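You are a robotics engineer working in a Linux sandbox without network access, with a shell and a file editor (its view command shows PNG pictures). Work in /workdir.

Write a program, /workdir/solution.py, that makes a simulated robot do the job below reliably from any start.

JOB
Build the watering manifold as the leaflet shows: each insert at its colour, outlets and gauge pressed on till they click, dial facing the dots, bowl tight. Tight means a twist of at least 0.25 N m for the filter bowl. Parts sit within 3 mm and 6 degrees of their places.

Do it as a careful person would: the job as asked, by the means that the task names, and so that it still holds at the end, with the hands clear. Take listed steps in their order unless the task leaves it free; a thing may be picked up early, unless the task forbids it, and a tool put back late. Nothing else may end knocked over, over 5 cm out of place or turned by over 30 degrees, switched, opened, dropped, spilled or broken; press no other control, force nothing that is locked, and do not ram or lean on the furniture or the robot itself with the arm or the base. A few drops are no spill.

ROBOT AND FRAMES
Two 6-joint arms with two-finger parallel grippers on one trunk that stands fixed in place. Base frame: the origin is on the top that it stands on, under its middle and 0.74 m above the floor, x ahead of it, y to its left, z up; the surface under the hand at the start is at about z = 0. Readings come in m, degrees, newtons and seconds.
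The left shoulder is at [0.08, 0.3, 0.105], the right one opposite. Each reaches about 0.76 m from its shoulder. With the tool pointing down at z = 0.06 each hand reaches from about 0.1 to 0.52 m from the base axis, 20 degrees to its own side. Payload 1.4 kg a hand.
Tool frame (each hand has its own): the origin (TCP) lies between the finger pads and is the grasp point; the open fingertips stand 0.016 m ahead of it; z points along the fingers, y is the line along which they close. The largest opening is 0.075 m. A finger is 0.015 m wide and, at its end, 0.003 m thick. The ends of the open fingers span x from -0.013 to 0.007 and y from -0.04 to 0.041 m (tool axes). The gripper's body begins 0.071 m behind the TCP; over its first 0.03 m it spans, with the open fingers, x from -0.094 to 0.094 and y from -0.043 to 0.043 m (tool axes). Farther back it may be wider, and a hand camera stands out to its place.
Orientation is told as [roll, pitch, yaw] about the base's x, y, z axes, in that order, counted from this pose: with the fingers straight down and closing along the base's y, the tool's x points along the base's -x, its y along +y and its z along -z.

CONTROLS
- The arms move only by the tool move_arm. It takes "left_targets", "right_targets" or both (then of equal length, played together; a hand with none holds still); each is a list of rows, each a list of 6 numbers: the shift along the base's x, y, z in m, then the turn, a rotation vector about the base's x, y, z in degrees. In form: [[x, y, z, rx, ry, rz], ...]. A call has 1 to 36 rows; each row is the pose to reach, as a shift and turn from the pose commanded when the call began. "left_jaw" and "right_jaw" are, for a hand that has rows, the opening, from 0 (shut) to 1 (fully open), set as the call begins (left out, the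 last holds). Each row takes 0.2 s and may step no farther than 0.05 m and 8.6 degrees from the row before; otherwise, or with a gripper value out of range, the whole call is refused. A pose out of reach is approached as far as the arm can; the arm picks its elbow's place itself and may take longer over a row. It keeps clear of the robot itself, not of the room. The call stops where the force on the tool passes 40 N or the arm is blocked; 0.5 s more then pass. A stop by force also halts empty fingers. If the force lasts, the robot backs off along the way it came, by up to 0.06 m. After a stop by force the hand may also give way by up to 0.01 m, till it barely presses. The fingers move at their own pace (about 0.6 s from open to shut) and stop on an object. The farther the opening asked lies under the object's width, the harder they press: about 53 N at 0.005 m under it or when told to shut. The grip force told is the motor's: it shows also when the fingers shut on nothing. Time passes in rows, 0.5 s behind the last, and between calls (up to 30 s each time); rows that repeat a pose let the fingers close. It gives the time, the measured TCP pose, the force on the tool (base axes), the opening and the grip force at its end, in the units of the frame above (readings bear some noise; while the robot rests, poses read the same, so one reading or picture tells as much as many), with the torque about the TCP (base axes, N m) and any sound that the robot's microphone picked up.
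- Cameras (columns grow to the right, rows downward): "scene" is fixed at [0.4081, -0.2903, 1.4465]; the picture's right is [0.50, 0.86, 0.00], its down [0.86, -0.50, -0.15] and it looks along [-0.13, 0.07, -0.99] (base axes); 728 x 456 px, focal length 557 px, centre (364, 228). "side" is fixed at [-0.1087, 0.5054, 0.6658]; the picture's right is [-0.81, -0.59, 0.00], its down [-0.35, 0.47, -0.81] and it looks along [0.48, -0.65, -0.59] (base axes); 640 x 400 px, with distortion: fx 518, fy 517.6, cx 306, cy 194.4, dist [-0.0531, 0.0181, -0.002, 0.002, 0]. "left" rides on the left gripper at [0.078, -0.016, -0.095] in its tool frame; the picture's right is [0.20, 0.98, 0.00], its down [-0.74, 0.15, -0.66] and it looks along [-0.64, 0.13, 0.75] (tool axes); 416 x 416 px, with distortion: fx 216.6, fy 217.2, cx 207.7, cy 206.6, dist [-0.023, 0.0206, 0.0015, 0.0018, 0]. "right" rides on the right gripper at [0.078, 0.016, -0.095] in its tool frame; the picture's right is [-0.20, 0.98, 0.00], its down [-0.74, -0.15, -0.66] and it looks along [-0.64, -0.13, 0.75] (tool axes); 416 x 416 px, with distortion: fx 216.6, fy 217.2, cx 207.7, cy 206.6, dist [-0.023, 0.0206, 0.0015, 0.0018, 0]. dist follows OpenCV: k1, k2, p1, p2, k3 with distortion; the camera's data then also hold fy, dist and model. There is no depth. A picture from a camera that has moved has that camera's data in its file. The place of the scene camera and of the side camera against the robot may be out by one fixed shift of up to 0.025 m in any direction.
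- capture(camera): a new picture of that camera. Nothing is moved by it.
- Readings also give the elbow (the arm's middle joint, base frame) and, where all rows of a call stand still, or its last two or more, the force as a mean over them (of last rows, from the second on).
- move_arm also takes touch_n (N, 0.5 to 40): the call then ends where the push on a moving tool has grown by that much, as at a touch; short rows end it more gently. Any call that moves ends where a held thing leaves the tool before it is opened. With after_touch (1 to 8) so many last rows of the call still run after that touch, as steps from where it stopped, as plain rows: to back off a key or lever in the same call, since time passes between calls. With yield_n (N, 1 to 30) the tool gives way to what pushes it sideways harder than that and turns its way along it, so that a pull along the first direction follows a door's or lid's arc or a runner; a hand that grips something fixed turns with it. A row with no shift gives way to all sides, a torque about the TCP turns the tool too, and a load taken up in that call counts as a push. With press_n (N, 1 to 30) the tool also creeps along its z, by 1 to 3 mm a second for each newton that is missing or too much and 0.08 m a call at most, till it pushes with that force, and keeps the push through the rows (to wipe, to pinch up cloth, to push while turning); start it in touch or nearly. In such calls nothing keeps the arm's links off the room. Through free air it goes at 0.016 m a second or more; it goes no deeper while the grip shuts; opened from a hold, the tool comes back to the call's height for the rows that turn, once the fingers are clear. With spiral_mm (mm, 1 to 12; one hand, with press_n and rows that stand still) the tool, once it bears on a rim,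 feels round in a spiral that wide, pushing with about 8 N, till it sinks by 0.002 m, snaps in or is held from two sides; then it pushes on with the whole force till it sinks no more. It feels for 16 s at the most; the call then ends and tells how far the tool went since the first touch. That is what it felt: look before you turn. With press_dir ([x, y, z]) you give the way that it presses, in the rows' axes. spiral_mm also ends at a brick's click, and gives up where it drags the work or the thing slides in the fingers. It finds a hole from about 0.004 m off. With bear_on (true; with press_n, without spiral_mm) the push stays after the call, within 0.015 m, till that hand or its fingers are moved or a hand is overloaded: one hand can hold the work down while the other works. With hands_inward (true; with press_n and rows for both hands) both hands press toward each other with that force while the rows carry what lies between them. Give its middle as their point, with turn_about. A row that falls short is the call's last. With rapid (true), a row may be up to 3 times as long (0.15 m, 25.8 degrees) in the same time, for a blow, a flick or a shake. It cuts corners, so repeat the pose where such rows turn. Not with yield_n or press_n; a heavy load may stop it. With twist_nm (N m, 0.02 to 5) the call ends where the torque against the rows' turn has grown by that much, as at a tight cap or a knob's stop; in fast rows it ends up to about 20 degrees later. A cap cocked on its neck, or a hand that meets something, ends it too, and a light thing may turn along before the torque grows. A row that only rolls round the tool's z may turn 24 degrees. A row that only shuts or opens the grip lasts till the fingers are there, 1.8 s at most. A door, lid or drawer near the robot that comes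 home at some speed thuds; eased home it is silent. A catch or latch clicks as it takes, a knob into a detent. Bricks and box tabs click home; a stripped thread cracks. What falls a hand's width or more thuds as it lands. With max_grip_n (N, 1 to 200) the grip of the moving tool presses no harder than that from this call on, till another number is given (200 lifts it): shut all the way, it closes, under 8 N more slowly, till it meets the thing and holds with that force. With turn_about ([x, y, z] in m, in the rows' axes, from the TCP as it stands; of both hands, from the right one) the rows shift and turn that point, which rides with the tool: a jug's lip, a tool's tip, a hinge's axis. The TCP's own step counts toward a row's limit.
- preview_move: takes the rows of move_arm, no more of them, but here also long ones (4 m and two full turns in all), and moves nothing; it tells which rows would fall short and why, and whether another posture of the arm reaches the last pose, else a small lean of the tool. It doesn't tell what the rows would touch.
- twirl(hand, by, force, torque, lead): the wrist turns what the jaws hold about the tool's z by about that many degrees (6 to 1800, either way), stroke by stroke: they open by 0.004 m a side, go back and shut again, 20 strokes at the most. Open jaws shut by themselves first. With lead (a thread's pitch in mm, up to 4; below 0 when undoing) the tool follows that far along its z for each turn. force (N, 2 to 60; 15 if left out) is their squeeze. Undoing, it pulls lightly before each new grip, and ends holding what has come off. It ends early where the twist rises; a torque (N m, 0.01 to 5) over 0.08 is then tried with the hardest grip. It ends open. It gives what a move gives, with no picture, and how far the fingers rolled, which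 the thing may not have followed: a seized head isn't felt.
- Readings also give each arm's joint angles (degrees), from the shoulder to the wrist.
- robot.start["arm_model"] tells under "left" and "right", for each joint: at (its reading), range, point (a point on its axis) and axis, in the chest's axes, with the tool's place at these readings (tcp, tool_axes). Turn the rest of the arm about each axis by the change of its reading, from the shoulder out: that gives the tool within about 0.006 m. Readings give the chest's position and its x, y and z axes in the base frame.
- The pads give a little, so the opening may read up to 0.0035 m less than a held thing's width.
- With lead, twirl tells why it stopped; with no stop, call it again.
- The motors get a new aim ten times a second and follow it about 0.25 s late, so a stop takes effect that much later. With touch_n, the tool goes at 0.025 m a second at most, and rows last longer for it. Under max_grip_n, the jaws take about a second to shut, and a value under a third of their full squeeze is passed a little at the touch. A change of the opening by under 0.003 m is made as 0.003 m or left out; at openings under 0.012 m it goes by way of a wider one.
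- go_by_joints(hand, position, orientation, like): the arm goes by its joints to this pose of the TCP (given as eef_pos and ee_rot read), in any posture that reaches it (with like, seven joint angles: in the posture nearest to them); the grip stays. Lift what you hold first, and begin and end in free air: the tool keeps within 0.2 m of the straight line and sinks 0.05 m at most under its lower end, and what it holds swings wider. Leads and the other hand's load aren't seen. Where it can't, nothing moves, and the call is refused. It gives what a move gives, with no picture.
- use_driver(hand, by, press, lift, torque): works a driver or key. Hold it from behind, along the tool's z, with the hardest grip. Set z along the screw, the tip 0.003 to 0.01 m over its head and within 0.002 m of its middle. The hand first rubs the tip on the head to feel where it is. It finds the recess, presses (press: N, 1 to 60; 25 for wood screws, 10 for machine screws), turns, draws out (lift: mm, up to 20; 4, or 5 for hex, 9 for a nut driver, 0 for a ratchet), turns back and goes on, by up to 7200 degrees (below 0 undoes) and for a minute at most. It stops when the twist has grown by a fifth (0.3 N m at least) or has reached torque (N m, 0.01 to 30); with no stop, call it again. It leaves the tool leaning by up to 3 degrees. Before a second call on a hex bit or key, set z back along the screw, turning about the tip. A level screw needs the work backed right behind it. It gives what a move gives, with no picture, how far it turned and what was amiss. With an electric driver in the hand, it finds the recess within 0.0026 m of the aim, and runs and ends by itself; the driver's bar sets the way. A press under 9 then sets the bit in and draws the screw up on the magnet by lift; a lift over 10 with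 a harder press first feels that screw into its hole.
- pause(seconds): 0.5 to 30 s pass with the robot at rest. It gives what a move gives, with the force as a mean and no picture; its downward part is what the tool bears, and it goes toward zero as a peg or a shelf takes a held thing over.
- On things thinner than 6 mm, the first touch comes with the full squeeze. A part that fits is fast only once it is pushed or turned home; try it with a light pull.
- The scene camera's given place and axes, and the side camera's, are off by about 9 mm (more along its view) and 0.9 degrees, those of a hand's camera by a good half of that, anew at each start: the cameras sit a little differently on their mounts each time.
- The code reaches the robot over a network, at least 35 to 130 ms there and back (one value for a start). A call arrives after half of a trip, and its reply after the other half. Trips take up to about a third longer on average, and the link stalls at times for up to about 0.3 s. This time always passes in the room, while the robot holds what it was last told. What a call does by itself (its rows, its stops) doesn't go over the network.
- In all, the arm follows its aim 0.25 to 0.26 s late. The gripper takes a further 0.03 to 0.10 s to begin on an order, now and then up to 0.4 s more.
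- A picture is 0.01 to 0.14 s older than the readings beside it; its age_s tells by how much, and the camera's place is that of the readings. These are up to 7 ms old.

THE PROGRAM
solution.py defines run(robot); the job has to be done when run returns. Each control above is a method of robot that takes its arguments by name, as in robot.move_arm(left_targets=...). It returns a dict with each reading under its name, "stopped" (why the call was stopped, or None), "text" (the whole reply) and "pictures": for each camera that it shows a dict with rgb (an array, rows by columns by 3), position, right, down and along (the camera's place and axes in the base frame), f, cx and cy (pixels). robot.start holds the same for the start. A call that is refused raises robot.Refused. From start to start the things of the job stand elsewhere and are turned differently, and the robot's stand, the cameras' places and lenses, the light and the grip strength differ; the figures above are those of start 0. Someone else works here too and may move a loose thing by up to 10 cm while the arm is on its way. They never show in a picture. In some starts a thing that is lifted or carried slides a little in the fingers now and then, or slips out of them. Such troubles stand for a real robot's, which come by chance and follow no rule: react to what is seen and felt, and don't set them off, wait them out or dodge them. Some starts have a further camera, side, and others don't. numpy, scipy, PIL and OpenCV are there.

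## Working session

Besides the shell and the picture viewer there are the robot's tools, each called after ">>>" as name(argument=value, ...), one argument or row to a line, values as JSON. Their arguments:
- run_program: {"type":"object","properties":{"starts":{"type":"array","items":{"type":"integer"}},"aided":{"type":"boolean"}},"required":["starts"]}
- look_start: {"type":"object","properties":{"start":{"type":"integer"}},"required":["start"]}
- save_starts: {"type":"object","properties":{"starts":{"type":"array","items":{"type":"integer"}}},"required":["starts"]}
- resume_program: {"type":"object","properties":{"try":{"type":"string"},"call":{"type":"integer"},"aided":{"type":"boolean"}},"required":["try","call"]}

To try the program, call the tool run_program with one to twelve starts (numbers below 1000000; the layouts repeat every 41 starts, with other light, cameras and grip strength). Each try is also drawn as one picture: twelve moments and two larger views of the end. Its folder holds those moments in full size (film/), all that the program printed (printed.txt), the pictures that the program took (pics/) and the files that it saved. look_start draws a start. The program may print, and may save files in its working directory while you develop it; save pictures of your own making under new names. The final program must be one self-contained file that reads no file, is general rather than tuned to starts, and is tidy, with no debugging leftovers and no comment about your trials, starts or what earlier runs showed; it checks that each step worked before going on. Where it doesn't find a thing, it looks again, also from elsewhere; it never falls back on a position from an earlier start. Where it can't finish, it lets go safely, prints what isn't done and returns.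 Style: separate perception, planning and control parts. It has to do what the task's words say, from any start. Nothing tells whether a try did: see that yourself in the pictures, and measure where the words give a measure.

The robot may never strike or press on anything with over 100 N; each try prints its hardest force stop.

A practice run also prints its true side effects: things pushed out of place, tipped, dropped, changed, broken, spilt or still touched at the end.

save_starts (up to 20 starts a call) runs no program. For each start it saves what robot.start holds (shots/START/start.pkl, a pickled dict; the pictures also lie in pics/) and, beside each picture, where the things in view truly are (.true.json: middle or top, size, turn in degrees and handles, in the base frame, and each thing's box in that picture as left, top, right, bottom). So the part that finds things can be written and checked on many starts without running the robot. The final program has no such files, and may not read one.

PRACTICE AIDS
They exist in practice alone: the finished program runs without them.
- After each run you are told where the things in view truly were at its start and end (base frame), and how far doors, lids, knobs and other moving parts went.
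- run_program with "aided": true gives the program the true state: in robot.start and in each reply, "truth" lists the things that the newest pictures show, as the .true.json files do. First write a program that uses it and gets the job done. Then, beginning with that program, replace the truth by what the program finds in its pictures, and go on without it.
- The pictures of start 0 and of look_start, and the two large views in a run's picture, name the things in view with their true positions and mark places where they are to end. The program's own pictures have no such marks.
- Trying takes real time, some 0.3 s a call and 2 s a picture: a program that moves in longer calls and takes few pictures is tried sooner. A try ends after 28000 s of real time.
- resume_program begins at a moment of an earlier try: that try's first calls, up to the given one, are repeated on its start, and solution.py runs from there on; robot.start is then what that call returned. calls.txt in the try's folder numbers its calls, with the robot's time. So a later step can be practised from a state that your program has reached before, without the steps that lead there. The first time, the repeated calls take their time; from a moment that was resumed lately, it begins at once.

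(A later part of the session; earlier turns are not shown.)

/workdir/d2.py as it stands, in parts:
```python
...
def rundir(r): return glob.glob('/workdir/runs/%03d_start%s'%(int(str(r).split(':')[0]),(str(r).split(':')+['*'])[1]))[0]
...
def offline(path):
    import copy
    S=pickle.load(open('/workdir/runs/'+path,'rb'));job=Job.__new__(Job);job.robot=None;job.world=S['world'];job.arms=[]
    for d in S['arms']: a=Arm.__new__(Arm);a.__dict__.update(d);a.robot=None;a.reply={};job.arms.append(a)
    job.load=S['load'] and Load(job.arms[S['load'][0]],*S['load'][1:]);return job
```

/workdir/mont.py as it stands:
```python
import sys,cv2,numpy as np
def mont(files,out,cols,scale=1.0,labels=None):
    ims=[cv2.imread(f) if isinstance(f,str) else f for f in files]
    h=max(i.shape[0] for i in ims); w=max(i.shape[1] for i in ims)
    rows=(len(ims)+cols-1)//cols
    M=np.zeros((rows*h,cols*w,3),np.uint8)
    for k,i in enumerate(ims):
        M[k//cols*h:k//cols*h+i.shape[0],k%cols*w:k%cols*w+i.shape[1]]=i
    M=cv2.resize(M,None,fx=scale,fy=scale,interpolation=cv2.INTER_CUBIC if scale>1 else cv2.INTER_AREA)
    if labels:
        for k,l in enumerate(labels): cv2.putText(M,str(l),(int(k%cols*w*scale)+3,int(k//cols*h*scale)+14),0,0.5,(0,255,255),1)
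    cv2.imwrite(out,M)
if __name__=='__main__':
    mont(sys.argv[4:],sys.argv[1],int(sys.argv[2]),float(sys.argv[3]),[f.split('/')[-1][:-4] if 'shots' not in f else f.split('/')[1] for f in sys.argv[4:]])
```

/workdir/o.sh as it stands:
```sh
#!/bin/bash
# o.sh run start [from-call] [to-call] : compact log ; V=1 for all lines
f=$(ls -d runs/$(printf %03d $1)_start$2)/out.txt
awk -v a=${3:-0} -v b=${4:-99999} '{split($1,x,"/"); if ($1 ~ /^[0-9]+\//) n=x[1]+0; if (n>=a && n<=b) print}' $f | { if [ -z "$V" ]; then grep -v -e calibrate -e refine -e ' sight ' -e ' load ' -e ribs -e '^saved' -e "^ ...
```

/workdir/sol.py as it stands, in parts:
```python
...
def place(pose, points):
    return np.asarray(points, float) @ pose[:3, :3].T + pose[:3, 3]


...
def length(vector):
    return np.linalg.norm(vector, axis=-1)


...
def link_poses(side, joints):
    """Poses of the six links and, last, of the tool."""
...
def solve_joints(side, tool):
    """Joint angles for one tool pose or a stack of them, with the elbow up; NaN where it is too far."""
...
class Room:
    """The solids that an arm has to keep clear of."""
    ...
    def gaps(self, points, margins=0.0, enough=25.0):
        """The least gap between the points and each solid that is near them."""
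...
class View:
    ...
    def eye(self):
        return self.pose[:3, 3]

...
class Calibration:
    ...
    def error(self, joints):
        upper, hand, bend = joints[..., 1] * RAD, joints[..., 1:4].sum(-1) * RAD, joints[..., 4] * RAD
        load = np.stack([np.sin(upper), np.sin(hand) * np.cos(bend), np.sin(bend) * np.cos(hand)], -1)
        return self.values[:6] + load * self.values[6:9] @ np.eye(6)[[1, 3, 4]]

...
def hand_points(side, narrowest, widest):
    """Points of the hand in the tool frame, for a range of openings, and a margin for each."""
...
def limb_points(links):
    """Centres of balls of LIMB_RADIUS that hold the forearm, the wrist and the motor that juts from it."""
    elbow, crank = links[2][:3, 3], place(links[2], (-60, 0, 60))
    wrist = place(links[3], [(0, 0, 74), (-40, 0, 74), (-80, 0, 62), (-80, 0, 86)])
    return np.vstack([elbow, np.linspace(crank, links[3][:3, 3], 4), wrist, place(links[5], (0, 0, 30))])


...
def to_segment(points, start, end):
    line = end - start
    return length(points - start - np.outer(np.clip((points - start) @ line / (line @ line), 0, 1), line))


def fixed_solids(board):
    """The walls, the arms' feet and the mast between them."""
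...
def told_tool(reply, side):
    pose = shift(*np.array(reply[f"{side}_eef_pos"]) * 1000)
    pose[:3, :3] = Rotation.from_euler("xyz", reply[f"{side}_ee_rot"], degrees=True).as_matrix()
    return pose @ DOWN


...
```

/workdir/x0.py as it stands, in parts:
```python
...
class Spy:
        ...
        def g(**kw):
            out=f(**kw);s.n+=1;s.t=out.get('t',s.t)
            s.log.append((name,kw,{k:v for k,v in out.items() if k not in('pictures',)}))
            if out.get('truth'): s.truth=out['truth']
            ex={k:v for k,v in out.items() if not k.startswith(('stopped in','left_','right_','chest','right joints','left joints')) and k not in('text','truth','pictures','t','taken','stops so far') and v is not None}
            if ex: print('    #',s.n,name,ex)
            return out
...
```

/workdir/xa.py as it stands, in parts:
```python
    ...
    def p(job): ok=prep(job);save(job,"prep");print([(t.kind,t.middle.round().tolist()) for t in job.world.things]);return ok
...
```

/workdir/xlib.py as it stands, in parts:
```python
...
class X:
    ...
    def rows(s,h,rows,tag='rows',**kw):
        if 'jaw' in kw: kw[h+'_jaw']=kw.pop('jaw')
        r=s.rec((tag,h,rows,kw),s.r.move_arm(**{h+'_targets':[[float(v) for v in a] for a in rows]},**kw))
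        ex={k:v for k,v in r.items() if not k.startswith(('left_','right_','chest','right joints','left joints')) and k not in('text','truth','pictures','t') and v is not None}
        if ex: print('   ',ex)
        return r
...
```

```bash
cd /workdir && cat m.py m3.py d2.py | head -90; ls runs/031_start9 | grep pregrasp; ls runs/031_start10 | grep "^p" | tail -24 | grep pkl | tr '\n' ' '
```

```text
# m.py run[:start] k k kf ...   (suffix f = full frame)
import sys
from d2 import *
ims=[];names=[];n=len(sys.argv)-2;cols=min(n,4 if n<=12 else 6);px=390 if n<=12 else 260
if n<=2: px=640
for k in sys.argv[2:]:
    v,th=loadshot(sys.argv[1],k.rstrip('f'));ims.append(drawn(v,th,px/v.size[1]) if k[-1]=='f' else zoom(v,th,px));names.append(v.name)
mont(ims,'v/a.png',cols,1,names)
# m3.py run:start/k[f] ... : mixed shots
import sys
from d2 import *
ims=[];names=[];n=len(sys.argv)-1;cols=min(n,4);px=390 if n>2 else 640
for a in sys.argv[1:]:
    r,k=a.split('/');v,th=loadshot(r,k.rstrip('f'));im=drawn(v,th,px/v.size[1]) if k[-1]=='f' else zoom(v,th,px)
    ims.append(im[:,(im.shape[1]-px)//2:][:,:px] if n>2 else im);names.append(a+' '+v.name[5:])
mont(ims,'v/a.png',cols,1,names)
import pickle,json,time,cv2,numpy as np
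from sol import *
from mont import mont
np.set_printoptions(precision=2,suppress=True,linewidth=170)
def gam(im,g=.7): return (255*(np.clip(im,0,255)/255.)**g).astype(np.uint8)
def start(k): return pickle.load(open(f'shots/{k}/start.pkl','rb'))
def truth(k): return json.load(open(f'shots/{k}/pics/000_scene.true.json'))['things']
KIND={'barbed outlet':'outlet','filter screen':'screen','seal ring':'ring','filter bowl':'bowl','pressure gauge':'gauge','insert strip':'strip','tool case':'case','ring rest':'rest','coiled garden hose':'hose',**{c+' flow insert':c for c in COLOURS}}
def overlay(view,items,sc=2,box=None,col=(255,0,255)):
    x0,y0,x1,y1=box or (0,0,*view.size)
    src=gam(view.rgb[...,::-1]*(.75+.25*view.open[...,None]))
    im=cv2.warpAffine(src,np.array([[sc,0,-x0*sc+(sc-1)/2],[0,sc,-y0*sc+(sc-1)/2]],float),(int((x1-x0)*sc),int((y1-y0)*sc)),flags=cv2.INTER_CUBIC)
    for shape,pose in items:
        for p in visible_pieces(shape,pose,view.eye):
            u=(view.project(place(pose,p.points))-[x0,y0]+.5)*sc-.5
            h=cv2.convexHull(np.clip(u,-3000,3000).astype(np.float32))[:,0];h=np.vstack([h,h[:1]])
            run=np.r_[0,np.cumsum(length(np.diff(h,axis=0)))];s=np.arange(0,min(run[-1],8000),5)
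            for a,b in zip(np.interp(s,run,h[:,0]),np.interp(s,run,h[:,1])):
                if 0<=a<im.shape[1]-1 and 0<=b<im.shape[0]-1: im[int(round(b)),int(round(a))]=col
    return im
def crop(view,shape,pose,px=240,items=(),minr=14):
    u=view.project(place(pose,shape.points));c=(u.min(0)+u.max(0))/2;r=max((u.max(0)-u.min(0)).max()*.75,minr)
    im=overlay(view,[(shape,pose),*items],px/(2*r),(c[0]-r,c[1]-r,c[0]+r,c[1]+r));return cv2.resize(im,(px,px))
def caps(run,cam=None):
    L=pickle.load(open(f'runs/{run}/log.pkl','rb'))
    return [(t[2],r['pictures'][t[1]]) for t,r in L if t[0]=='cap' and cam in(None,t[1])]
def told(r,side):
    P=shift(*np.array(r[side+'_eef_pos'])*1000);P[:3,:3]=Rotation.from_euler('xyz',r[side+'_ee_rot'],degrees=True).as_matrix();return P@DOWN
def resting(kind,x,y,yaw,how,z=0):
    S=SHAPES[kind]
    if how=='up': return flat(x,y,yaw,z)
    r=np.abs(S.points[:,1]).max()
    return flat(x,y,yaw,r)@turn(1,90)@turn(2,how if not isinstance(how,str) else 0)@shift(z=-S.middle[2])
def plot(x,y,t,sc=60,w=300,h=200,line=False,c=None):
    im=np.full((h,w,3),255,np.uint8);x0,x1=np.min(x),np.max(x)+1e-9
    for k in(-1,0,1):cv2.line(im,(0,int(h/2-k*sc)),(w,int(h/2-k*sc)),(180,180,180))
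    for yy,col in zip(np.atleast_2d(y),[(200,0,0),(0,0,220),(0,150,0)]):
        P=np.c_[10+(w-20)*(np.array(x)-x0)/(x1-x0),h/2-sc*np.array(yy)].astype(np.int32)
        for p in P: cv2.circle(im,tuple(map(int,p)),2,col,-1)
        if line: cv2.polylines(im,[P],False,col)
    cv2.putText(im,t+' %.1f..%.1f'%(x0,x1),(3,12),0,.4,(0,0,0));cv2.rectangle(im,(0,0),(w-1,h-1),(0,0,0));return im
def robot_hide(v,S,margin=5):
    for side in('left','right'):
        q=solve_joints(side,told_tool(S,side));hide_arm(v,side,q,margin)
import glob
def rundir(r): return glob.glob('/workdir/runs/%03d_start%s'%(int(str(r).split(':')[0]),(str(r).split(':')+['*'])[1]))[0]
def loadshot(r,k):
    f=glob.glob(rundir(r)+'/p%03d_*.pkl'%int(k))[0];p,pose,things,tr,n=pickle.load(open(f,'rb'));v=View(p,pose);v.name=f.split('/')[-1][:-4];v.n=n;v.truth=tr;return v,things
def drawn(v,things,sc,box=None):
    im=overlay(v,[],sc,box);x0,y0=box[:2] if box else(0,0);o=im.copy()
    for t in things:
        if not v.in_front(t.points).all(): continue
        for p in visible_pieces(t.shape,t.pose,v.eye):
            u=(v.project(place(t.pose,p.points))-[x0,y0]+.5)*sc-.5
            cv2.polylines(o,[(cv2.convexHull(np.clip(u,-3000,3000).astype(np.float32))*16).astype(np.int32)],True,(255,0,255),1,cv2.LINE_AA,4)
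    return cv2.addWeighted(im,.5,o,.5,0)
def zoom(v,things,px=380,kind=None):
    t=things[0] if len(things)==1 else min([t for t in things if t.kind in PARTS and v.in_front(t.middle)[0]],key=lambda t:length(v.project(t.middle)-v.centre+(0,70))+1000*(t.kind not in v.name))
    u=v.project(t.points);c=(u.min(0)+u.max(0))/2;r=max((u.max(0)-u.min(0)).max()*.85,30)
    return cv2.resize(drawn(v,things,px/(2*r),(c[0]-r,c[1]-r,c[0]+r,c[1]+r)),(px,px))
def offline(path):
    import copy
    S=pickle.load(open('/workdir/runs/'+path,'rb'));job=Job.__new__(Job);job.robot=None;job.world=S['world'];job.arms=[]
    for d in S['arms']: a=Arm.__new__(Arm);a.__dict__.update(d);a.robot=None;a.reply={};job.arms.append(a)
    job.load=S['load'] and Load(job.arms[S['load'][0]],*S['load'][1:]);return job
p005_pregrasp.jpg
p005_pregrasp.pkl
p014_pregrasp.jpg
p014_pregrasp.pkl
p024_pregrasp.jpg
p024_pregrasp.pkl
p027_pregrasp.jpg
p027_pregrasp.pkl
p039_pregrasp.jpg
p039_pregrasp.pkl
p044_pregrasp.jpg
p044_pregrasp.pkl
p047_pregrasp.jpg
p047_pregrasp.pkl
p050_pregrasp.jpg
p050_pregrasp.pkl
p053_pregrasp.jpg
p053_pregrasp.pkl
p056_pregrasp.jpg
p056_pregrasp.pkl
p059_pregrasp.jpg
p059_pregrasp.pkl
p068_pregrasp.jpg
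p068_pregrasp.pkl
p071_pregrasp.jpg
p071_pregrasp.pkl
p074_pregrasp.jpg
p074_pregrasp.pkl
p077_pregrasp.jpg
p077_pregrasp.pkl
p126_load.pkl p127_load.pkl p128_verify.pkl p129_inspect_bowl.pkl p130_pregrasp.pkl p131_inspect_bowl.pkl p132_pregrasp.pkl p133_load.pkl p134_load.pkl p135_pregrasp.pkl p136_load.pkl 
```

```bash
cd /workdir && ./py m3.py 31:9/44f 31:9/47 31:9/15 31:9/16 31:9/17 31:10/130f 31:10/135f 31:10/136f
```

```text
(no output)
```

View /workdir/v/a.png

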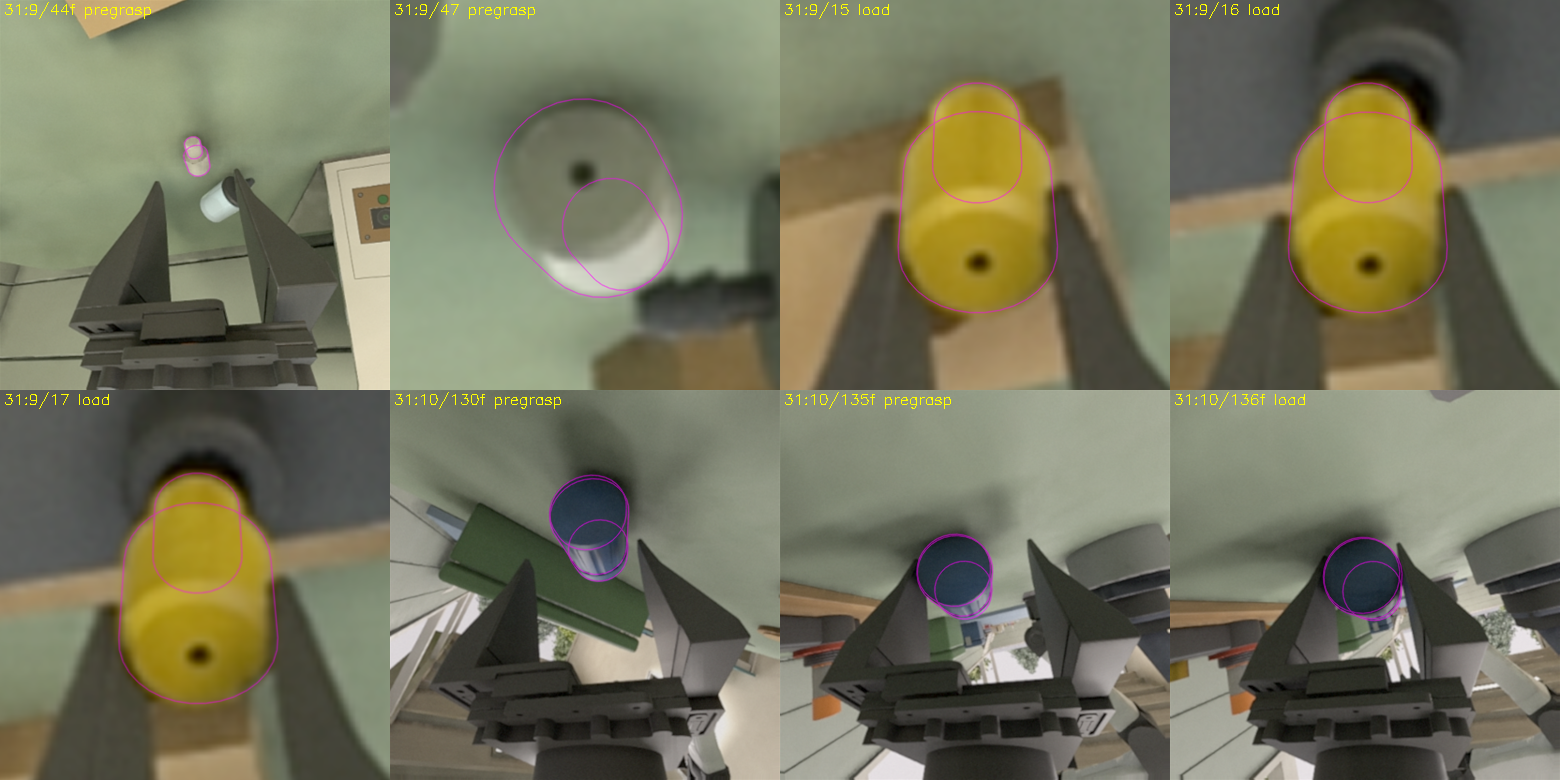

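```bash
cd /workdir && V=1 W=200 ./o.sh 31 21 585 775 | grep -v -e ribs -e ' sight ' -e 'push [15]0\? ' -e refine -e calibrate -e ' dial ' | head -90
```

```text
outlet at the green dot: it isn't seen anywhere
681/981s SETBACK it isn't seen anywhere 
739/1102s fetch [79.5 -413.5 14.5] 89.8 13.2 ((r -90 90) (r 40 0)) [13 0 12.5] 37
 # 741 move_arm {'right hand out of reach, approached as far as the arm can': "row 30 (row 30: the arm would meet the robot's body; short by 0.003 m and 2.0 degrees)"}
outlet at the green dot: the right arm fell short
741/1120s SETBACK the right arm fell short 
outlet at the green dot: the hand can't get at it
748/1139s SETBACK the hand can't get at it 
752/1172s fetch [80.2 -413.6 14.7] 89.9 13.2 ((r -90 90) (r 40 0)) [13 0 12.5] 37
 # 754 move_arm {'right hand out of reach, approached as far as the arm can': "row 27 (row 27: the arm would meet the robot's body; short by 0.011 m and 6.0 degrees)"}
outlet at the green dot: the right arm fell short
754/1189s SETBACK the right arm fell short 
outlet at the green dot: the hand can't get at it
762/1209s SETBACK the hand can't get at it 
766/1246s fetch [79.8 -413.5 14.7] 89.9 13.2 ((r -90 90) (r 40 0)) [13 0 12.5] 37
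 # 768 move_arm {'right hand out of reach, approached as far as the arm can': "row 28 (row 28: the arm would meet the robot's body; short by 0.013 m and 7.0 degrees)"}
outlet at the green dot: the right arm fell short
768/1265s SETBACK the right arm fell short 
outlet at the green dot: the hand can't get at it
774/1282s SETBACK the hand can't get at it 
```

```bash
cd /workdir && V=1 W=200 ./o.sh 31 10 735 773 | grep -v -e ribs -e refine | tail -12; grep -a -c "out of reach" runs/0[23]*/out.txt | grep -v ":0"; grep -a -h -o "row [0-9]*: [a-zA-Z' ]*" runs/0[123]*/out.txt | sed 's/row [0-9]*: //' | sort | uniq -c
```

```text
742/1028s verify filter screen [0.2 0.2 -0.2 0 0.2 -0.7] 109 0.94 ((screen [342 -55 77.] 0 73) (ring [341 -55 45.] 0 -78))
742/1028s agreement (2.6971965 1.0333725)
saved filter_screen 742
742/1028s ===== filter bowl
746/1036s fetch [532.1 86.7 25.3] 90.1 9.08 ((r 54 0) (r -24 0)) [-43.1 0 40.6] 56
750/1046s pregrasp [1.1 -0.4 0.6 0.7 0.5 0.2] 114 0.648
750/1046s agreement (2.3994174 1.0163707)
758/1054s reached [0 0.] [8.1 6.6 12.3 2.7 -3.9 0.3] [3.3 2.9 2.4]
765/1061s reached [-2 -0.4] [8.9 6.4 11.3 2.9 -3.7 -0.1] [0.9 0.7 4.3]
773/1068s reached [-3.4 0.7] [7.7 4.3 12.1 1.6 -2.4 -0.] [0 -0.8 5.7]
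filter bowl: the fingers are held up
773/1068s SETBACK the fingers are held up 
runs/022_start1/out.txt:2
runs/022_start22/out.txt:2
runs/026_start0/out.txt:49
runs/026_start1/out.txt:3
runs/026_start2/out.txt:2
runs/028_start13/out.txt:1
runs/028_start8/out.txt:1
runs/029_start30/out.txt:1
runs/029_start36/out.txt:1
runs/029_start7/out.txt:1
runs/031_start10/out.txt:33
runs/031_start18/out.txt:1
runs/031_start21/out.txt:8
      2 joint 
     82 the arm would meet the robot's body
```

```bash
cd /workdir && cat > t26.py <<'EOF'
from d2 import *
import sys
np.set_printoptions(precision=1,suppress=True,linewidth=200)
L=pickle.load(open(rundir(sys.argv[1])+'/calls.pkl','rb'));side=sys.argv[4] if len(sys.argv)>4 else 'right'
for n in range(int(sys.argv[2]),int(sys.argv[3])+1):
    name,kw,r=L[n-1]
    if name!='move_arm': continue
    T=told_tool(r,side);q=solve_joints(side,T);rows=np.array(kw.get(side+'_targets',[[0]*6]))
    print(n,len(rows),rows[-1]*(1000,1000,1000,1,1,1),'tcp',T[:3,3],'q',q,'F',np.array(r[side+'_contact_force']),'op %.0f'%(r[side+'_opening']*1000),r['stopped'] or '')
EOF
./py t26.py 31:10 747 759; echo; ./py t26.py 31:10 830 847
```

```text
747 1 [0. 0. 0. 0. 0. 0.] tcp [499.4  29.4  98.9] q [ 26.6  38.   72.   42.7 -20.3 102.3] F [-0.5  0.5  0.7] op 75 
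748 33 [  36.2   33.9  -47.7   17.5   97.8 -122.8] tcp [535.4  61.1  54. ] q [ 30.8  56.7  44.   55.  -37.5 -97.2] F [1.8 0.9 0.3] op 75 
751 1 [ 7.3 -3.4 -2.9  1.7  0.  -0.2] tcp [538.7  60.6  46. ] q [ 30.3  57.7  44.1  54.1 -38.7 -97.8] F [-4.3 -2.1 -0.1] op 56 
752 1 [-1.   1.  -1.3 -0.1  0.2 -0.3] tcp [540.7  62.1  46. ] q [ 30.3  57.5  44.7  52.7 -38.6 -97.4] F [2.6 0.7 1.1] op 56 
753 1 [-2.7 -1.2 -4.  -0.4  0.7 -0.2] tcp [543.2  63.3  44.2] q [ 30.3  57.5  45.7  51.1 -38.7 -97.5] F [6.2 2.4 1.9] op 56 
754 1 [-1.4 -1.4  4.3  0.1 -0.1 -0.3] tcp [542.8  62.9  44.2] q [ 30.3  57.3  46.1  50.9 -38.7 -97.5] F [0.9 1.4 0.6] op 56 
755 3 [ -0.9   0.9 -24.2  -0.6   0.8   0.9] tcp [546.5  66.5  41.5] q [ 30.3  57.3  47.3  48.3 -39.1 -98.2] F [2.4 1.6 2.7] op 56 
756 1 [-0.9 -3.4 -3.2 -0.4  0.6 -0.7] tcp [549.   67.5  39.9] q [ 30.2  57.1  48.6  46.3 -39.2 -98. ] F [3.7 2.1 2.8] op 56 
757 1 [-0.8  0.2 -1.1  0.1 -0.  -0.3] tcp [550.3  70.8  38.8] q [ 30.4  57.1  49.1  44.8 -39.3 -97.9] F [6.  4.3 2.5] op 56 
758 1 [ 0.1 -0.5  7.   0.4 -0.5 -0.4] tcp [549.2  68.2  39.7] q [ 30.3  56.3  50.5  44.3 -39.3 -97.8] F [3.3 2.9 2.4] op 56 
759 1 [-1.3  1.8 10.4 -1.   0.9  0.6] tcp [538.2  61.9  44.7] q [ 30.3  57.   46.1  52.1 -39.1 -97.7] F [-3.8 -2.1  0.3] op 56 

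830 1 [0 0 0 0 0 0] tcp [ 137.1 -442.6  198.9] q [-72.2 -36.7 113.8  75.3 -13.2 -10.7] F [ 0.1 -1.1  1.1] op 75 
831 27 [  16.   303.2 -178.2    1.4   -5.4  145.3] tcp [ 153.6 -137.1   24.4] q [ 43.6 -30.6 152.3  36.5 -27.8 -38.2] F [ 0.8 -1.3  1.7] op 75 
834 2 [ 2.5  4.5 -2.8  1.4 -1.3 -8.1] tcp [ 156.2 -132.8   20.4] q [ 45.4 -33.8 155.6  30.7 -24.1 -28.2] F [ 2.1  0.8 -0.2] op 62 
835 1 [-1.6 -1.9 -1.3  1.9  1.   0.7] tcp [ 154.  -135.7   17.6] q [ 43.7 -34.8 157.   30.5 -26.2 -29.5] F [1.1 1.3 0.5] op 62 
836 1 [-0.2  0.2  1.3  0.9 -0.1  0.6] tcp [ 154.4 -135.7   18. ] q [ 42.8 -34.9 157.2  30.5 -27.4 -30.8] F [1.5 2.1 1.1] op 62 
837 1 [ 0.   0.4  1.3  0.4 -0.1  0.6] tcp [ 154.9 -134.8   19.8] q [ 42.1 -35.2 157.1  30.6 -28.5 -32.1] F [2.6 0.9 1.4] op 62 
838 3 [  1.1   1.8 -15.   -3.9  -1.1  -1.9] tcp [ 153.7 -133.3   14.8] q [ 46.5 -34.3 157.2  29.  -23.  -26.5] F [-4.4 -9.3 17.5] op 62 
839 1 [ 0.2 -0.1  2.9  2.   0.1  0.2] tcp [ 154.4 -133.9   15.3] q [ 45.5 -34.8 157.5  29.  -23.9 -27.1] F [-3.7 -4.7 14.2] op 62 
840 1 [ 0.9  1.   0.9  0.4 -0.3  0.6] tcp [ 154.4 -134.    15.2] q [ 45.1 -34.7 157.5  29.  -24.4 -27.6] F [-2.3 -4.7 12.7] op 62 
841 1 [ 0.6  0.7  1.   0.1 -0.3  0.5] tcp [ 154.2 -134.2   15. ] q [ 45.1 -34.7 157.5  29.1 -24.5 -27.9] F [-3.9 -6.  13.6] op 62 
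842 1 [0. 0. 0. 0. 0. 0.] tcp [ 160.3 -128.7   15.2] q [ 44.9 -34.4 158.1  26.2 -24.8 -29.1] F [1.  0.4 6.2] op 48 
843 4 [-7.1 -1.7 13.7  1.7  2.9 -0. ] tcp [ 148.1 -136.5   17.1] q [ 42.5 -36.1 158.1  30.8 -28.9 -30.2] F [-1.6  0.9 -2.7] op 48 
846 36 [ -43.5 -425.9  196.1 -102.3  -53.   100.1] tcp [ 147.6 -136.9   17.9] q [ 42.5 -36.1 157.9  31.3 -28.9 -30.2] F [ 0.4  0.2 -2.3] op 48 
847 1 [-11.5  -7.9  13.8   0.8   3.6   0.4] tcp [ 147.7 -136.8   18. ] q [ 42.5 -36.1 157.8  31.3 -28.9 -30.2] F [ 0.3  0.3 -1.6] op 48 
```

```bash
cd /workdir && cat > t27.py <<'EOF'
from d2 import *
np.set_printoptions(precision=0,suppress=True,linewidth=200)
last=None
for f in sorted(glob.glob('runs/0[23]*/calls.pkl')):
    L=pickle.load(open(f,'rb'));k=0
    for n,(name,kw,r) in enumerate(L,1):
        for key,val in r.items():
            if 'out of reach' in key and 'body' in val:
                side=key.split()[0];q=solve_joints(side,told_tool(r,side))
                if last is not None and length(q-last)<4: continue
                last=q;links=link_poses(side,q);op=round(r[side+'_opening']*1000);pts=place(links[-1],hand_points(side,op,op)[0]);loc=hand_points(side,op,op)[0];limbs=limb_points(links)
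                out=[]
                for nm,S in (('mast',fixed_solids(np.eye(4))[:9]),('own',fixed_solids(np.eye(4))[11:][(2 if side=='right' else 0):][:2]),('oth',fixed_solids(np.eye(4))[11:][(0 if side=='right' else 2):][:2])):
                    R=Room(S);g=np.array([R.gaps(p[None],enough=150).min() for p in pts]);gl=np.array([R.gaps(p[None],42,enough=150).min() for p in limbs])
                    if min(g.min(),gl.min())<70: out.append('%s hand %.0f at %s=%s limb%d %.0f'%(nm,g.min(),loc[g.argmin()],pts[g.argmin()],gl.argmin(),gl.min()))
                own=to_segment(pts,links[1][:3,3],links[2][:3,3]).min()-42
                print(f[5:-10],n,side[0],q,'upper %.0f'%own,*out,val[-38:])
EOF
./py t27.py
```

```text
022_start1 113 r [86. 47. 62. 68.  0. -2.] upper 148 mast hand 36 at [ 101.   34. -108.]=[ 56.  26. 123.] limb1 54 oth hand 11 at [-95.  23. -51.]=[ 74. 224.  77.] limb8 -20 ody; short by 0.004 m and 0.0 degrees)
022_start22 106 r [ 68. -27. 150.  21.   2.  -1.] upper 35 own hand 28 at [  90.   -2. -125.]=[ 101. -215.   84.] limb4 77 ody; short by 0.005 m and 0.0 degrees)
026_start0 488 r [-22. -31. 158.   2. -33. -16.] upper 66 own hand 49 at [  90.   34. -125.]=[ 173. -326.   55.] limb4 45 ody; short by 0.009 m and 2.0 degrees)
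026_start1 853 r [ 29. -37. 150.  15.  22.  16.] upper 70 own hand 65 at [  90.   -2. -125.]=[ 166. -222.   99.] limb4 84 ody; short by 0.011 m and 2.0 degrees)
026_start2 320 r [ -7. -36. 160.  -0.  -5.  -7.] upper 73 own hand 57 at [  90.   34. -125.]=[ 183. -294.   56.] limb4 39 ody; short by 0.006 m and 1.0 degrees)
028_start13 675 r [-62. -29. 148.  61.  -1.  80.] upper 26 own hand 18 at [-40. -29.  -9.]=[ 111. -391.   37.] limb9 26 ody; short by 0.004 m and 0.0 degrees)
028_start8 982 r [ 29. -39. 152.  11.  22.  18.] upper 78 ody; short by 0.007 m and 1.0 degrees)
029_start30 484 r [-55. -36. 153.  18. -44. -38.] upper 67 own hand 42 at [ 101.   34. -108.]=[ 131. -407.   52.] limb5 66 ody; short by 0.004 m and 1.0 degrees)
029_start36 421 r [-19. -34. 156.   4. -29. -20.] upper 71 own hand 60 at [  90.   34. -125.]=[ 181. -335.   65.] limb4 55 ody; short by 0.004 m and 1.0 degrees)
031_start10 846 r [ 42. -36. 158.  31. -29. -30.] upper 6 own hand -21 at [ 101.   34. -108.]=[  99. -278.   46.] limb5 31 ody; short by 0.034 m and 1.0 degrees)
031_start18 383 r [-45. -41. 156.  24. -46. -47.] upper 57 own hand 34 at [ 101.   34. -108.]=[ 130. -393.   41.] limb5 43 ody; short by 0.003 m and 1.0 degrees)
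031_start21 741 r [-60.  -7. 132.  81.   4. -94.] upper 29 own hand 24 at [-62.  42. -26.]=[ 110. -376.  102.] limb9 72 ody; short by 0.003 m and 2.0 degrees)
031_start21 801 r [-62.  -5. 131.  81.   3. -87.] upper 35 own hand 29 at [-31.  34.  -2.]=[  85. -391.   78.] limb9 78 ody; short by 0.003 m and 4.0 degrees)
031_start21 809 r [-58.  -7. 132.  82.   6. -97.] upper 24 own hand 20 at [-62.  42. -26.]=[ 105. -374.  103.] limb9 70 body; short by 0.01 m and 4.0 degrees)
031_start21 827 r [-62.  -5. 131.  81.   3. -88.] upper 35 own hand 30 at [-31.  34.  -2.]=[  84. -393.   78.] limb9 78 ody; short by 0.002 m and 3.0 degrees)
031_start21 835 r [-58.  -7. 132.  81.   6. -96.] upper 25 own hand 21 at [-62.  42. -26.]=[ 106. -374.  102.] limb9 70 ody; short by 0.011 m and 5.0 degrees)
031_start21 852 r [-61.  -4. 131.  81.   4. -90.] upper 35 own hand 30 at [-50.  39. -17.]=[ 103. -386.   91.] limb9 79 ody; short by 0.005 m and 6.0 degrees)
```

```bash
cd /workdir && cat > t28.py <<'EOF'
from d2 import *
import sys
np.set_printoptions(precision=0,suppress=True,linewidth=200)
L=pickle.load(open(rundir(sys.argv[1])+'/calls.pkl','rb'));name=sys.argv[2];x,y,rad=map(float,sys.argv[3:6]);last=None;t=0
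for n,(nm,kw,r) in enumerate(L,1):
    t=r.get('t',t)
    for th in r.get('truth') or []:
        c=np.array(th['centre'])*1000
        if name in th['name'] and length(c[:2]-(x,y))<rad and (last is None or length(c-last)>2):
            print(n,round(t),nm,c,th['tilt'],th['yaw']);last=c
EOF
./py t28.py 31:21 outlet 110 -460 110; ./o.sh 31 21 0 590 | grep -a -e ===== -e fetch | tail -22 | cut -c1-100
cat > /tmp/t.py <<'EOF'
from d2 import *
np.set_printoptions(precision=0,suppress=True,linewidth=200)
job=offline('031_start10/state_filter_screen.pkl');arm=job.arms[0];W=job.world
for q in ([30.8,56.7,44,55,-37.5,-97.2],[30.3,57.3,47.3,48.3,-39.1,-98.2]):
    q=np.array(q);links=arm.calibration.foot@link_poses('right',q+arm.calibration.error(q));loc=hand_points('right',56,56)[0];pts=place(links[-1],loc);limbs=limb_points(links)
    print('tool',links[-1][:3,3],'lowest',pts[pts[:,2].argmin()],loc[pts[:,2].argmin()])
    for t in W.things:
        R=Room(t.solids);g=np.array([R.gaps(p[None],enough=60).min() for p in pts]);gl=np.array([R.gaps(p[None],42,enough=60).min() for p in limbs])
        if min(g.min(),gl.min())<30: print('  ',t.kind,t.middle,'hand %.0f'%g.min(),loc[g.argmin()],pts[g.argmin()],'limb',gl.argmin(),round(gl.min()))
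EOF
./py /tmp/t.py
```

```text
1 0 capture [ 161. -503.   15.] 90 -153.0
388 541 move_arm [ 173. -524.   38.] 91 -145.0
389 542 pause [ 161. -503.   15.] 90 -153.0
389 542 pause [ 173. -523.   38.] 91 -146.0
390 543 pause [ 161. -503.   15.] 90 -63.0
390 543 pause [ 173. -524.   38.] 91 -147.0
391 543 capture [ 161. -503.   15.] 90 -63.0
391 543 capture [ 173. -524.   38.] 91 -147.0
392 544 move_arm [ 143. -488.   15.] 90 130.0
392 544 move_arm [ 173. -524.   18.] 91 -146.0
393 545 move_arm [ 102. -439.   15.] 90 -50.0
393 545 move_arm [ 173. -524.   20.] 90 -150.0
394 546 move_arm [  82. -416.   15.] 89 131.0
394 546 move_arm [ 172. -523.   15.] 91 -133.0
395 547 move_arm [  82. -416.   15.] 89 131.0
395 547 move_arm [ 172. -523.   15.] 91 -127.0
396 548 move_arm [  82. -416.   15.] 89 131.0
396 548 move_arm [ 172. -523.   15.] 91 -127.0
397 549 move_arm [  82. -416.   15.] 89 131.0
397 549 move_arm [ 170. -521.   15.] 90 150.0
398 550 move_arm [  82. -416.   15.] 89 131.0
398 550 move_arm [ 170. -521.   15.] 90 150.0
399 551 move_arm [  82. -416.   15.] 89 131.0
399 551 move_arm [ 170. -521.   15.] 90 150.0
400 555 move_arm [  82. -416.   15.] 89 131.0
400 555 move_arm [ 170. -521.   15.] 90 150.0
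401 556 pause [  82. -416.   15.] 89 131.0
401 556 pause [ 170. -521.   15.] 90 150.0
402 556 capture [  82. -416.   15.] 89 131.0
402 556 capture [ 170. -521.   15.] 90 150.0
403 557 move_arm [  82. -416.   15.] 89 131.0
403 557 move_arm [ 170. -521.   15.] 90 150.0
404 558 move_arm [  82. -416.   15.] 89 131.0
404 558 move_arm [ 170. -521.   15.] 90 150.0
405 559 move_arm [  82. -416.   15.] 89 131.0
405 559 move_arm [ 170. -521.   15.] 90 150.0
406 560 move_arm [  82. -416.   15.] 89 131.0
406 560 move_arm [ 170. -521.   15.] 90 150.0
407 560 move_arm [  82. -416.   15.] 89 131.0
407 560 move_arm [ 170. -521.   15.] 90 150.0
408 562 move_arm [  82. -416.   15.] 89 131.0
408 562 move_arm [ 170. -521.   15.] 90 150.0
409 563 move_arm [  82. -416.   15.] 89 131.0
409 563 move_arm [ 170. -523.   37.] 90 150.0
410 564 pause [  82. -416.   15.] 89 131.0
410 564 pause [ 170. -523.   37.] 90 150.0
411 564 capture [  82. -416.   15.] 89 131.0
411 564 capture [ 170. -523.   37.] 90 150.0
412 571 move_arm [  82. -416.   15.] 89 131.0
457 642 move_arm [  93. -544.   41.] 86 -29.0
458 644 pause [  82. -416.   15.] 89 131.0
458 644 pause [  93. -544.   40.] 86 -30.0
459 645 pause [  82. -416.   15.] 89 131.0
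459 645 pause [  93. -544.   40.] 86 -30.0
460 645 capture [  82. -416.   15.] 89 131.0
460 645 capture [  93. -544.   40.] 86 -30.0
461 646 move_arm [  82. -416.   15.] 89 131.0
461 646 move_arm [  92. -544.   22.] 87 -35.0
462 647 move_arm [  82. -416.   15.] 89 131.0
462 647 move_arm [  92. -544.   16.] 87 -34.0
463 648 move_arm [  82. -416.   15.] 89 131.0
463 648 move_arm [  92. -544.   16.] 87 -34.0
464 648 move_arm [  82. -416.   15.] 89 131.0
464 648 move_arm [  92. -544.   16.] 87 -35.0
465 649 move_arm [  82. -416.   15.] 89 131.0
465 649 move_arm [  93. -546.   15.] 90 -59.0
466 651 move_arm [  82. -416.   15.] 89 131.0
466 651 move_arm [  93. -546.   15.] 90 -59.0
467 652 move_arm [  82. -416.   15.] 89 131.0
467 652 move_arm [  93. -546.   15.] 90 -59.0
468 657 move_arm [  82. -416.   15.] 89 131.0
468 657 move_arm [  93. -546.   15.] 90 -59.0
469 658 pause [  82. -416.   15.] 89 131.0
469 658 pause [  93. -546.   15.] 90 -59.0
470 658 capture [  82. -416.   15.] 89 131.0
470 658 capture [  93. -546.   15.] 90 -59.0
471 659 move_arm [  82. -416.   15.] 89 131.0
471 659 move_arm [  93. -546.   15.] 90 -59.0
472 660 move_arm [  82. -416.   15.] 89 131.0
472 660 move_arm [  93. -546.   15.] 90 -59.0
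473 661 move_arm [  82. -416.   15.] 89 131.0
473 661 move_arm [  93. -546.   15.] 90 -59.0
474 662 move_arm [  82. -416.   15.] 89 131.0
474 662 move_arm [  93. -545.   15.] 90 -59.0
475 663 move_arm [  82. -416.   15.] 89 131.0
475 663 move_arm [  93. -546.   37.] 90 -60.0
476 664 pause [  82. -416.   15.] 89 131.0
476 664 pause [  93. -546.   37.] 90 -59.0
477 664 capture [  82. -416.   15.] 89 131.0
477 664 capture [  93. -547.   37.] 90 -59.0
478 672 move_arm [  82. -416.   15.] 89 131.0
527 739 move_arm [ 195. -502.   42.] 94 15.0
528 740 pause [  82. -416.   15.] 89 131.0
528 740 pause [ 195. -502.   42.] 94 15.0
529 740 capture [  82. -416.   15.] 89 131.0
529 740 capture [ 195. -502.   42.] 94 15.0
530 742 move_arm [  82. -416.   15.] 89 131.0
530 742 move_arm [ 194. -502.   23.] 94 14.0
531 742 move_arm [  82. -416.   15.] 89 131.0
531 742 move_arm [ 193. -503.   22.] 94 14.0
532 743 move_arm [  82. -416.   15.] 89 131.0
532 743 move_arm [ 193. -502.   16.] 94 15.0
533 744 move_arm [  82. -416.   15.] 89 131.0
533 744 move_arm [ 193. -502.   15.] 94 15.0
534 745 move_arm [  82. -416.   15.] 89 131.0
534 745 move_arm [ 193. -502.   15.] 94 15.0
535 746 move_arm [  82. -416.   15.] 89 131.0
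535 746 move_arm [ 192. -504.   15.] 90 1.0
536 747 move_arm [  82. -416.   15.] 89 131.0
536 747 move_arm [ 192. -504.   15.] 90 1.0
537 749 move_arm [  82. -416.   15.] 89 131.0
537 749 move_arm [ 192. -504.   15.] 90 1.0
538 753 move_arm [  82. -416.   15.] 89 131.0
538 753 move_arm [ 192. -504.   15.] 90 1.0
539 754 pause [  82. -416.   15.] 89 131.0
539 754 pause [ 192. -504.   15.] 90 1.0
540 755 pause [  82. -416.   15.] 89 131.0
540 755 pause [ 192. -504.   15.] 90 1.0
541 755 capture [  82. -416.   15.] 89 131.0
541 755 capture [ 192. -504.   15.] 90 1.0
542 756 move_arm [  82. -416.   15.] 89 131.0
542 756 move_arm [ 192. -504.   15.] 90 1.0
543 756 move_arm [  82. -416.   15.] 89 131.0
543 756 move_arm [ 192. -504.   15.] 90 1.0
544 758 move_arm [  82. -416.   15.] 89 131.0
544 758 move_arm [ 192. -504.   15.] 90 1.0
545 758 move_arm [  82. -416.   15.] 89 131.0
545 758 move_arm [ 192. -504.   15.] 90 1.0
546 759 move_arm [  82. -416.   15.] 89 131.0
546 759 move_arm [ 192. -504.   15.] 90 1.0
547 760 move_arm [  82. -416.   15.] 89 131.0
547 760 move_arm [ 191. -505.   15.] 90 2.0
548 762 move_arm [  82. -416.   15.] 89 131.0
548 762 move_arm [ 192. -505.   40.] 90 2.0
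549 763 pause [  82. -416.   15.] 89 131.0
549 763 pause [ 192. -505.   41.] 90 3.0
550 764 pause [  82. -416.   15.] 89 131.0
550 764 pause [ 192. -505.   41.] 90 3.0
551 764 capture [  82. -416.   15.] 89 131.0
551 764 capture [ 192. -505.   41.] 90 3.0
552 768 move_arm [  82. -416.   15.] 89 131.0
79/116s ===== yellow insert
85/135s fetch [404.1 -274.4 8.4] 90.1 15.2 ((r 90 90) (r 40 0)) [-23 0 12.5] 24
120/185s fetch [250 -640 8.5] 90 4.37 ((r 46 0)) [-16.3 0 29.2] 30
164/236s fetch [341.2 -222.1 57.3] 0.623 2.66 ((r 0 0)) [1 0 36.5] 30
186/259s ===== red insert
193/274s fetch [440.5 -422.2 19.7] 0.0134 2.66 ((r 0 0)) [1 0 36.5] 30
229/313s ===== white insert
235/326s fetch [441.9 -338 20.1] 0.00199 2.68 ((r 0 0)) [1 0 36.5] 30
278/371s ===== green insert
285/384s fetch [443.3 -295.1 20.] 0.0115 2.71 ((r 0 0)) [1 0 36.5] 30
325/426s ===== outlet at the blue dot
331/448s fetch [272.2 -532.5 27.] 0.125 2.65 ((r 0 0)) [-1 0 40.] 43
373/492s ===== outlet at the yellow dot
376/512s fetch [471.1 -550.5 14.7] 90 10.3 ((r -110 90) (r -58 0)) [27.2 0 -0.3] 43
398/550s fetch [170 -520 14.8] 90 5.58 ((r -58 0)) [24.4 0 25.9] 43
440/597s ===== outlet at the red dot
443/611s fetch [282.7 -440 14.6] 89.9 10.8 ((r -141 90) (r -58 0)) [15.4 0 -10.2] 43
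466/651s fetch [90 -540 14.8] 90 5.57 ((r -58 0)) [24.4 0 25.9] 43
504/695s ===== outlet at the white dot
508/704s fetch [607.3 -523.1 14.8] 89.9 10.3 ((r 110 90) (r 40 0)) [-25.4 0 1.1] 43
536/747s fetch [190 -500 14.8] 90 4.89 ((r 40 0)) [-20.3 0 33.] 43
578/795s ===== outlet at the green dot
tool [538.  67.  58.] lowest [521.  59.  28.] [ 7. 31. 16.]
   bowl [532.  86.  25.] hand -2 [ 7. 28. 16.] [523.  60.  29.] limb 0 60
tool [549.  72.  46.] lowest [533.  65.  15.] [ 7. 31. 16.]
   leaflet [ 681. -227.  130.] hand 16 [ 101.   -2. -108.] [626. -52.  69.] limb 0 60
   bowl [532.  86.  25.] hand -12 [ 4. 28. 16.] [532.  68.  18.] limb 0 60
```

```bash
cd /workdir
ls runs/031_start21 | grep survey | grep pkl; ./py m.py 31:21 1f 2f
```

```text
p001_survey.pkl
p002_survey.pkl
p092_survey.pkl
p093_survey.pkl
p115_survey.pkl
p116_survey.pkl
```

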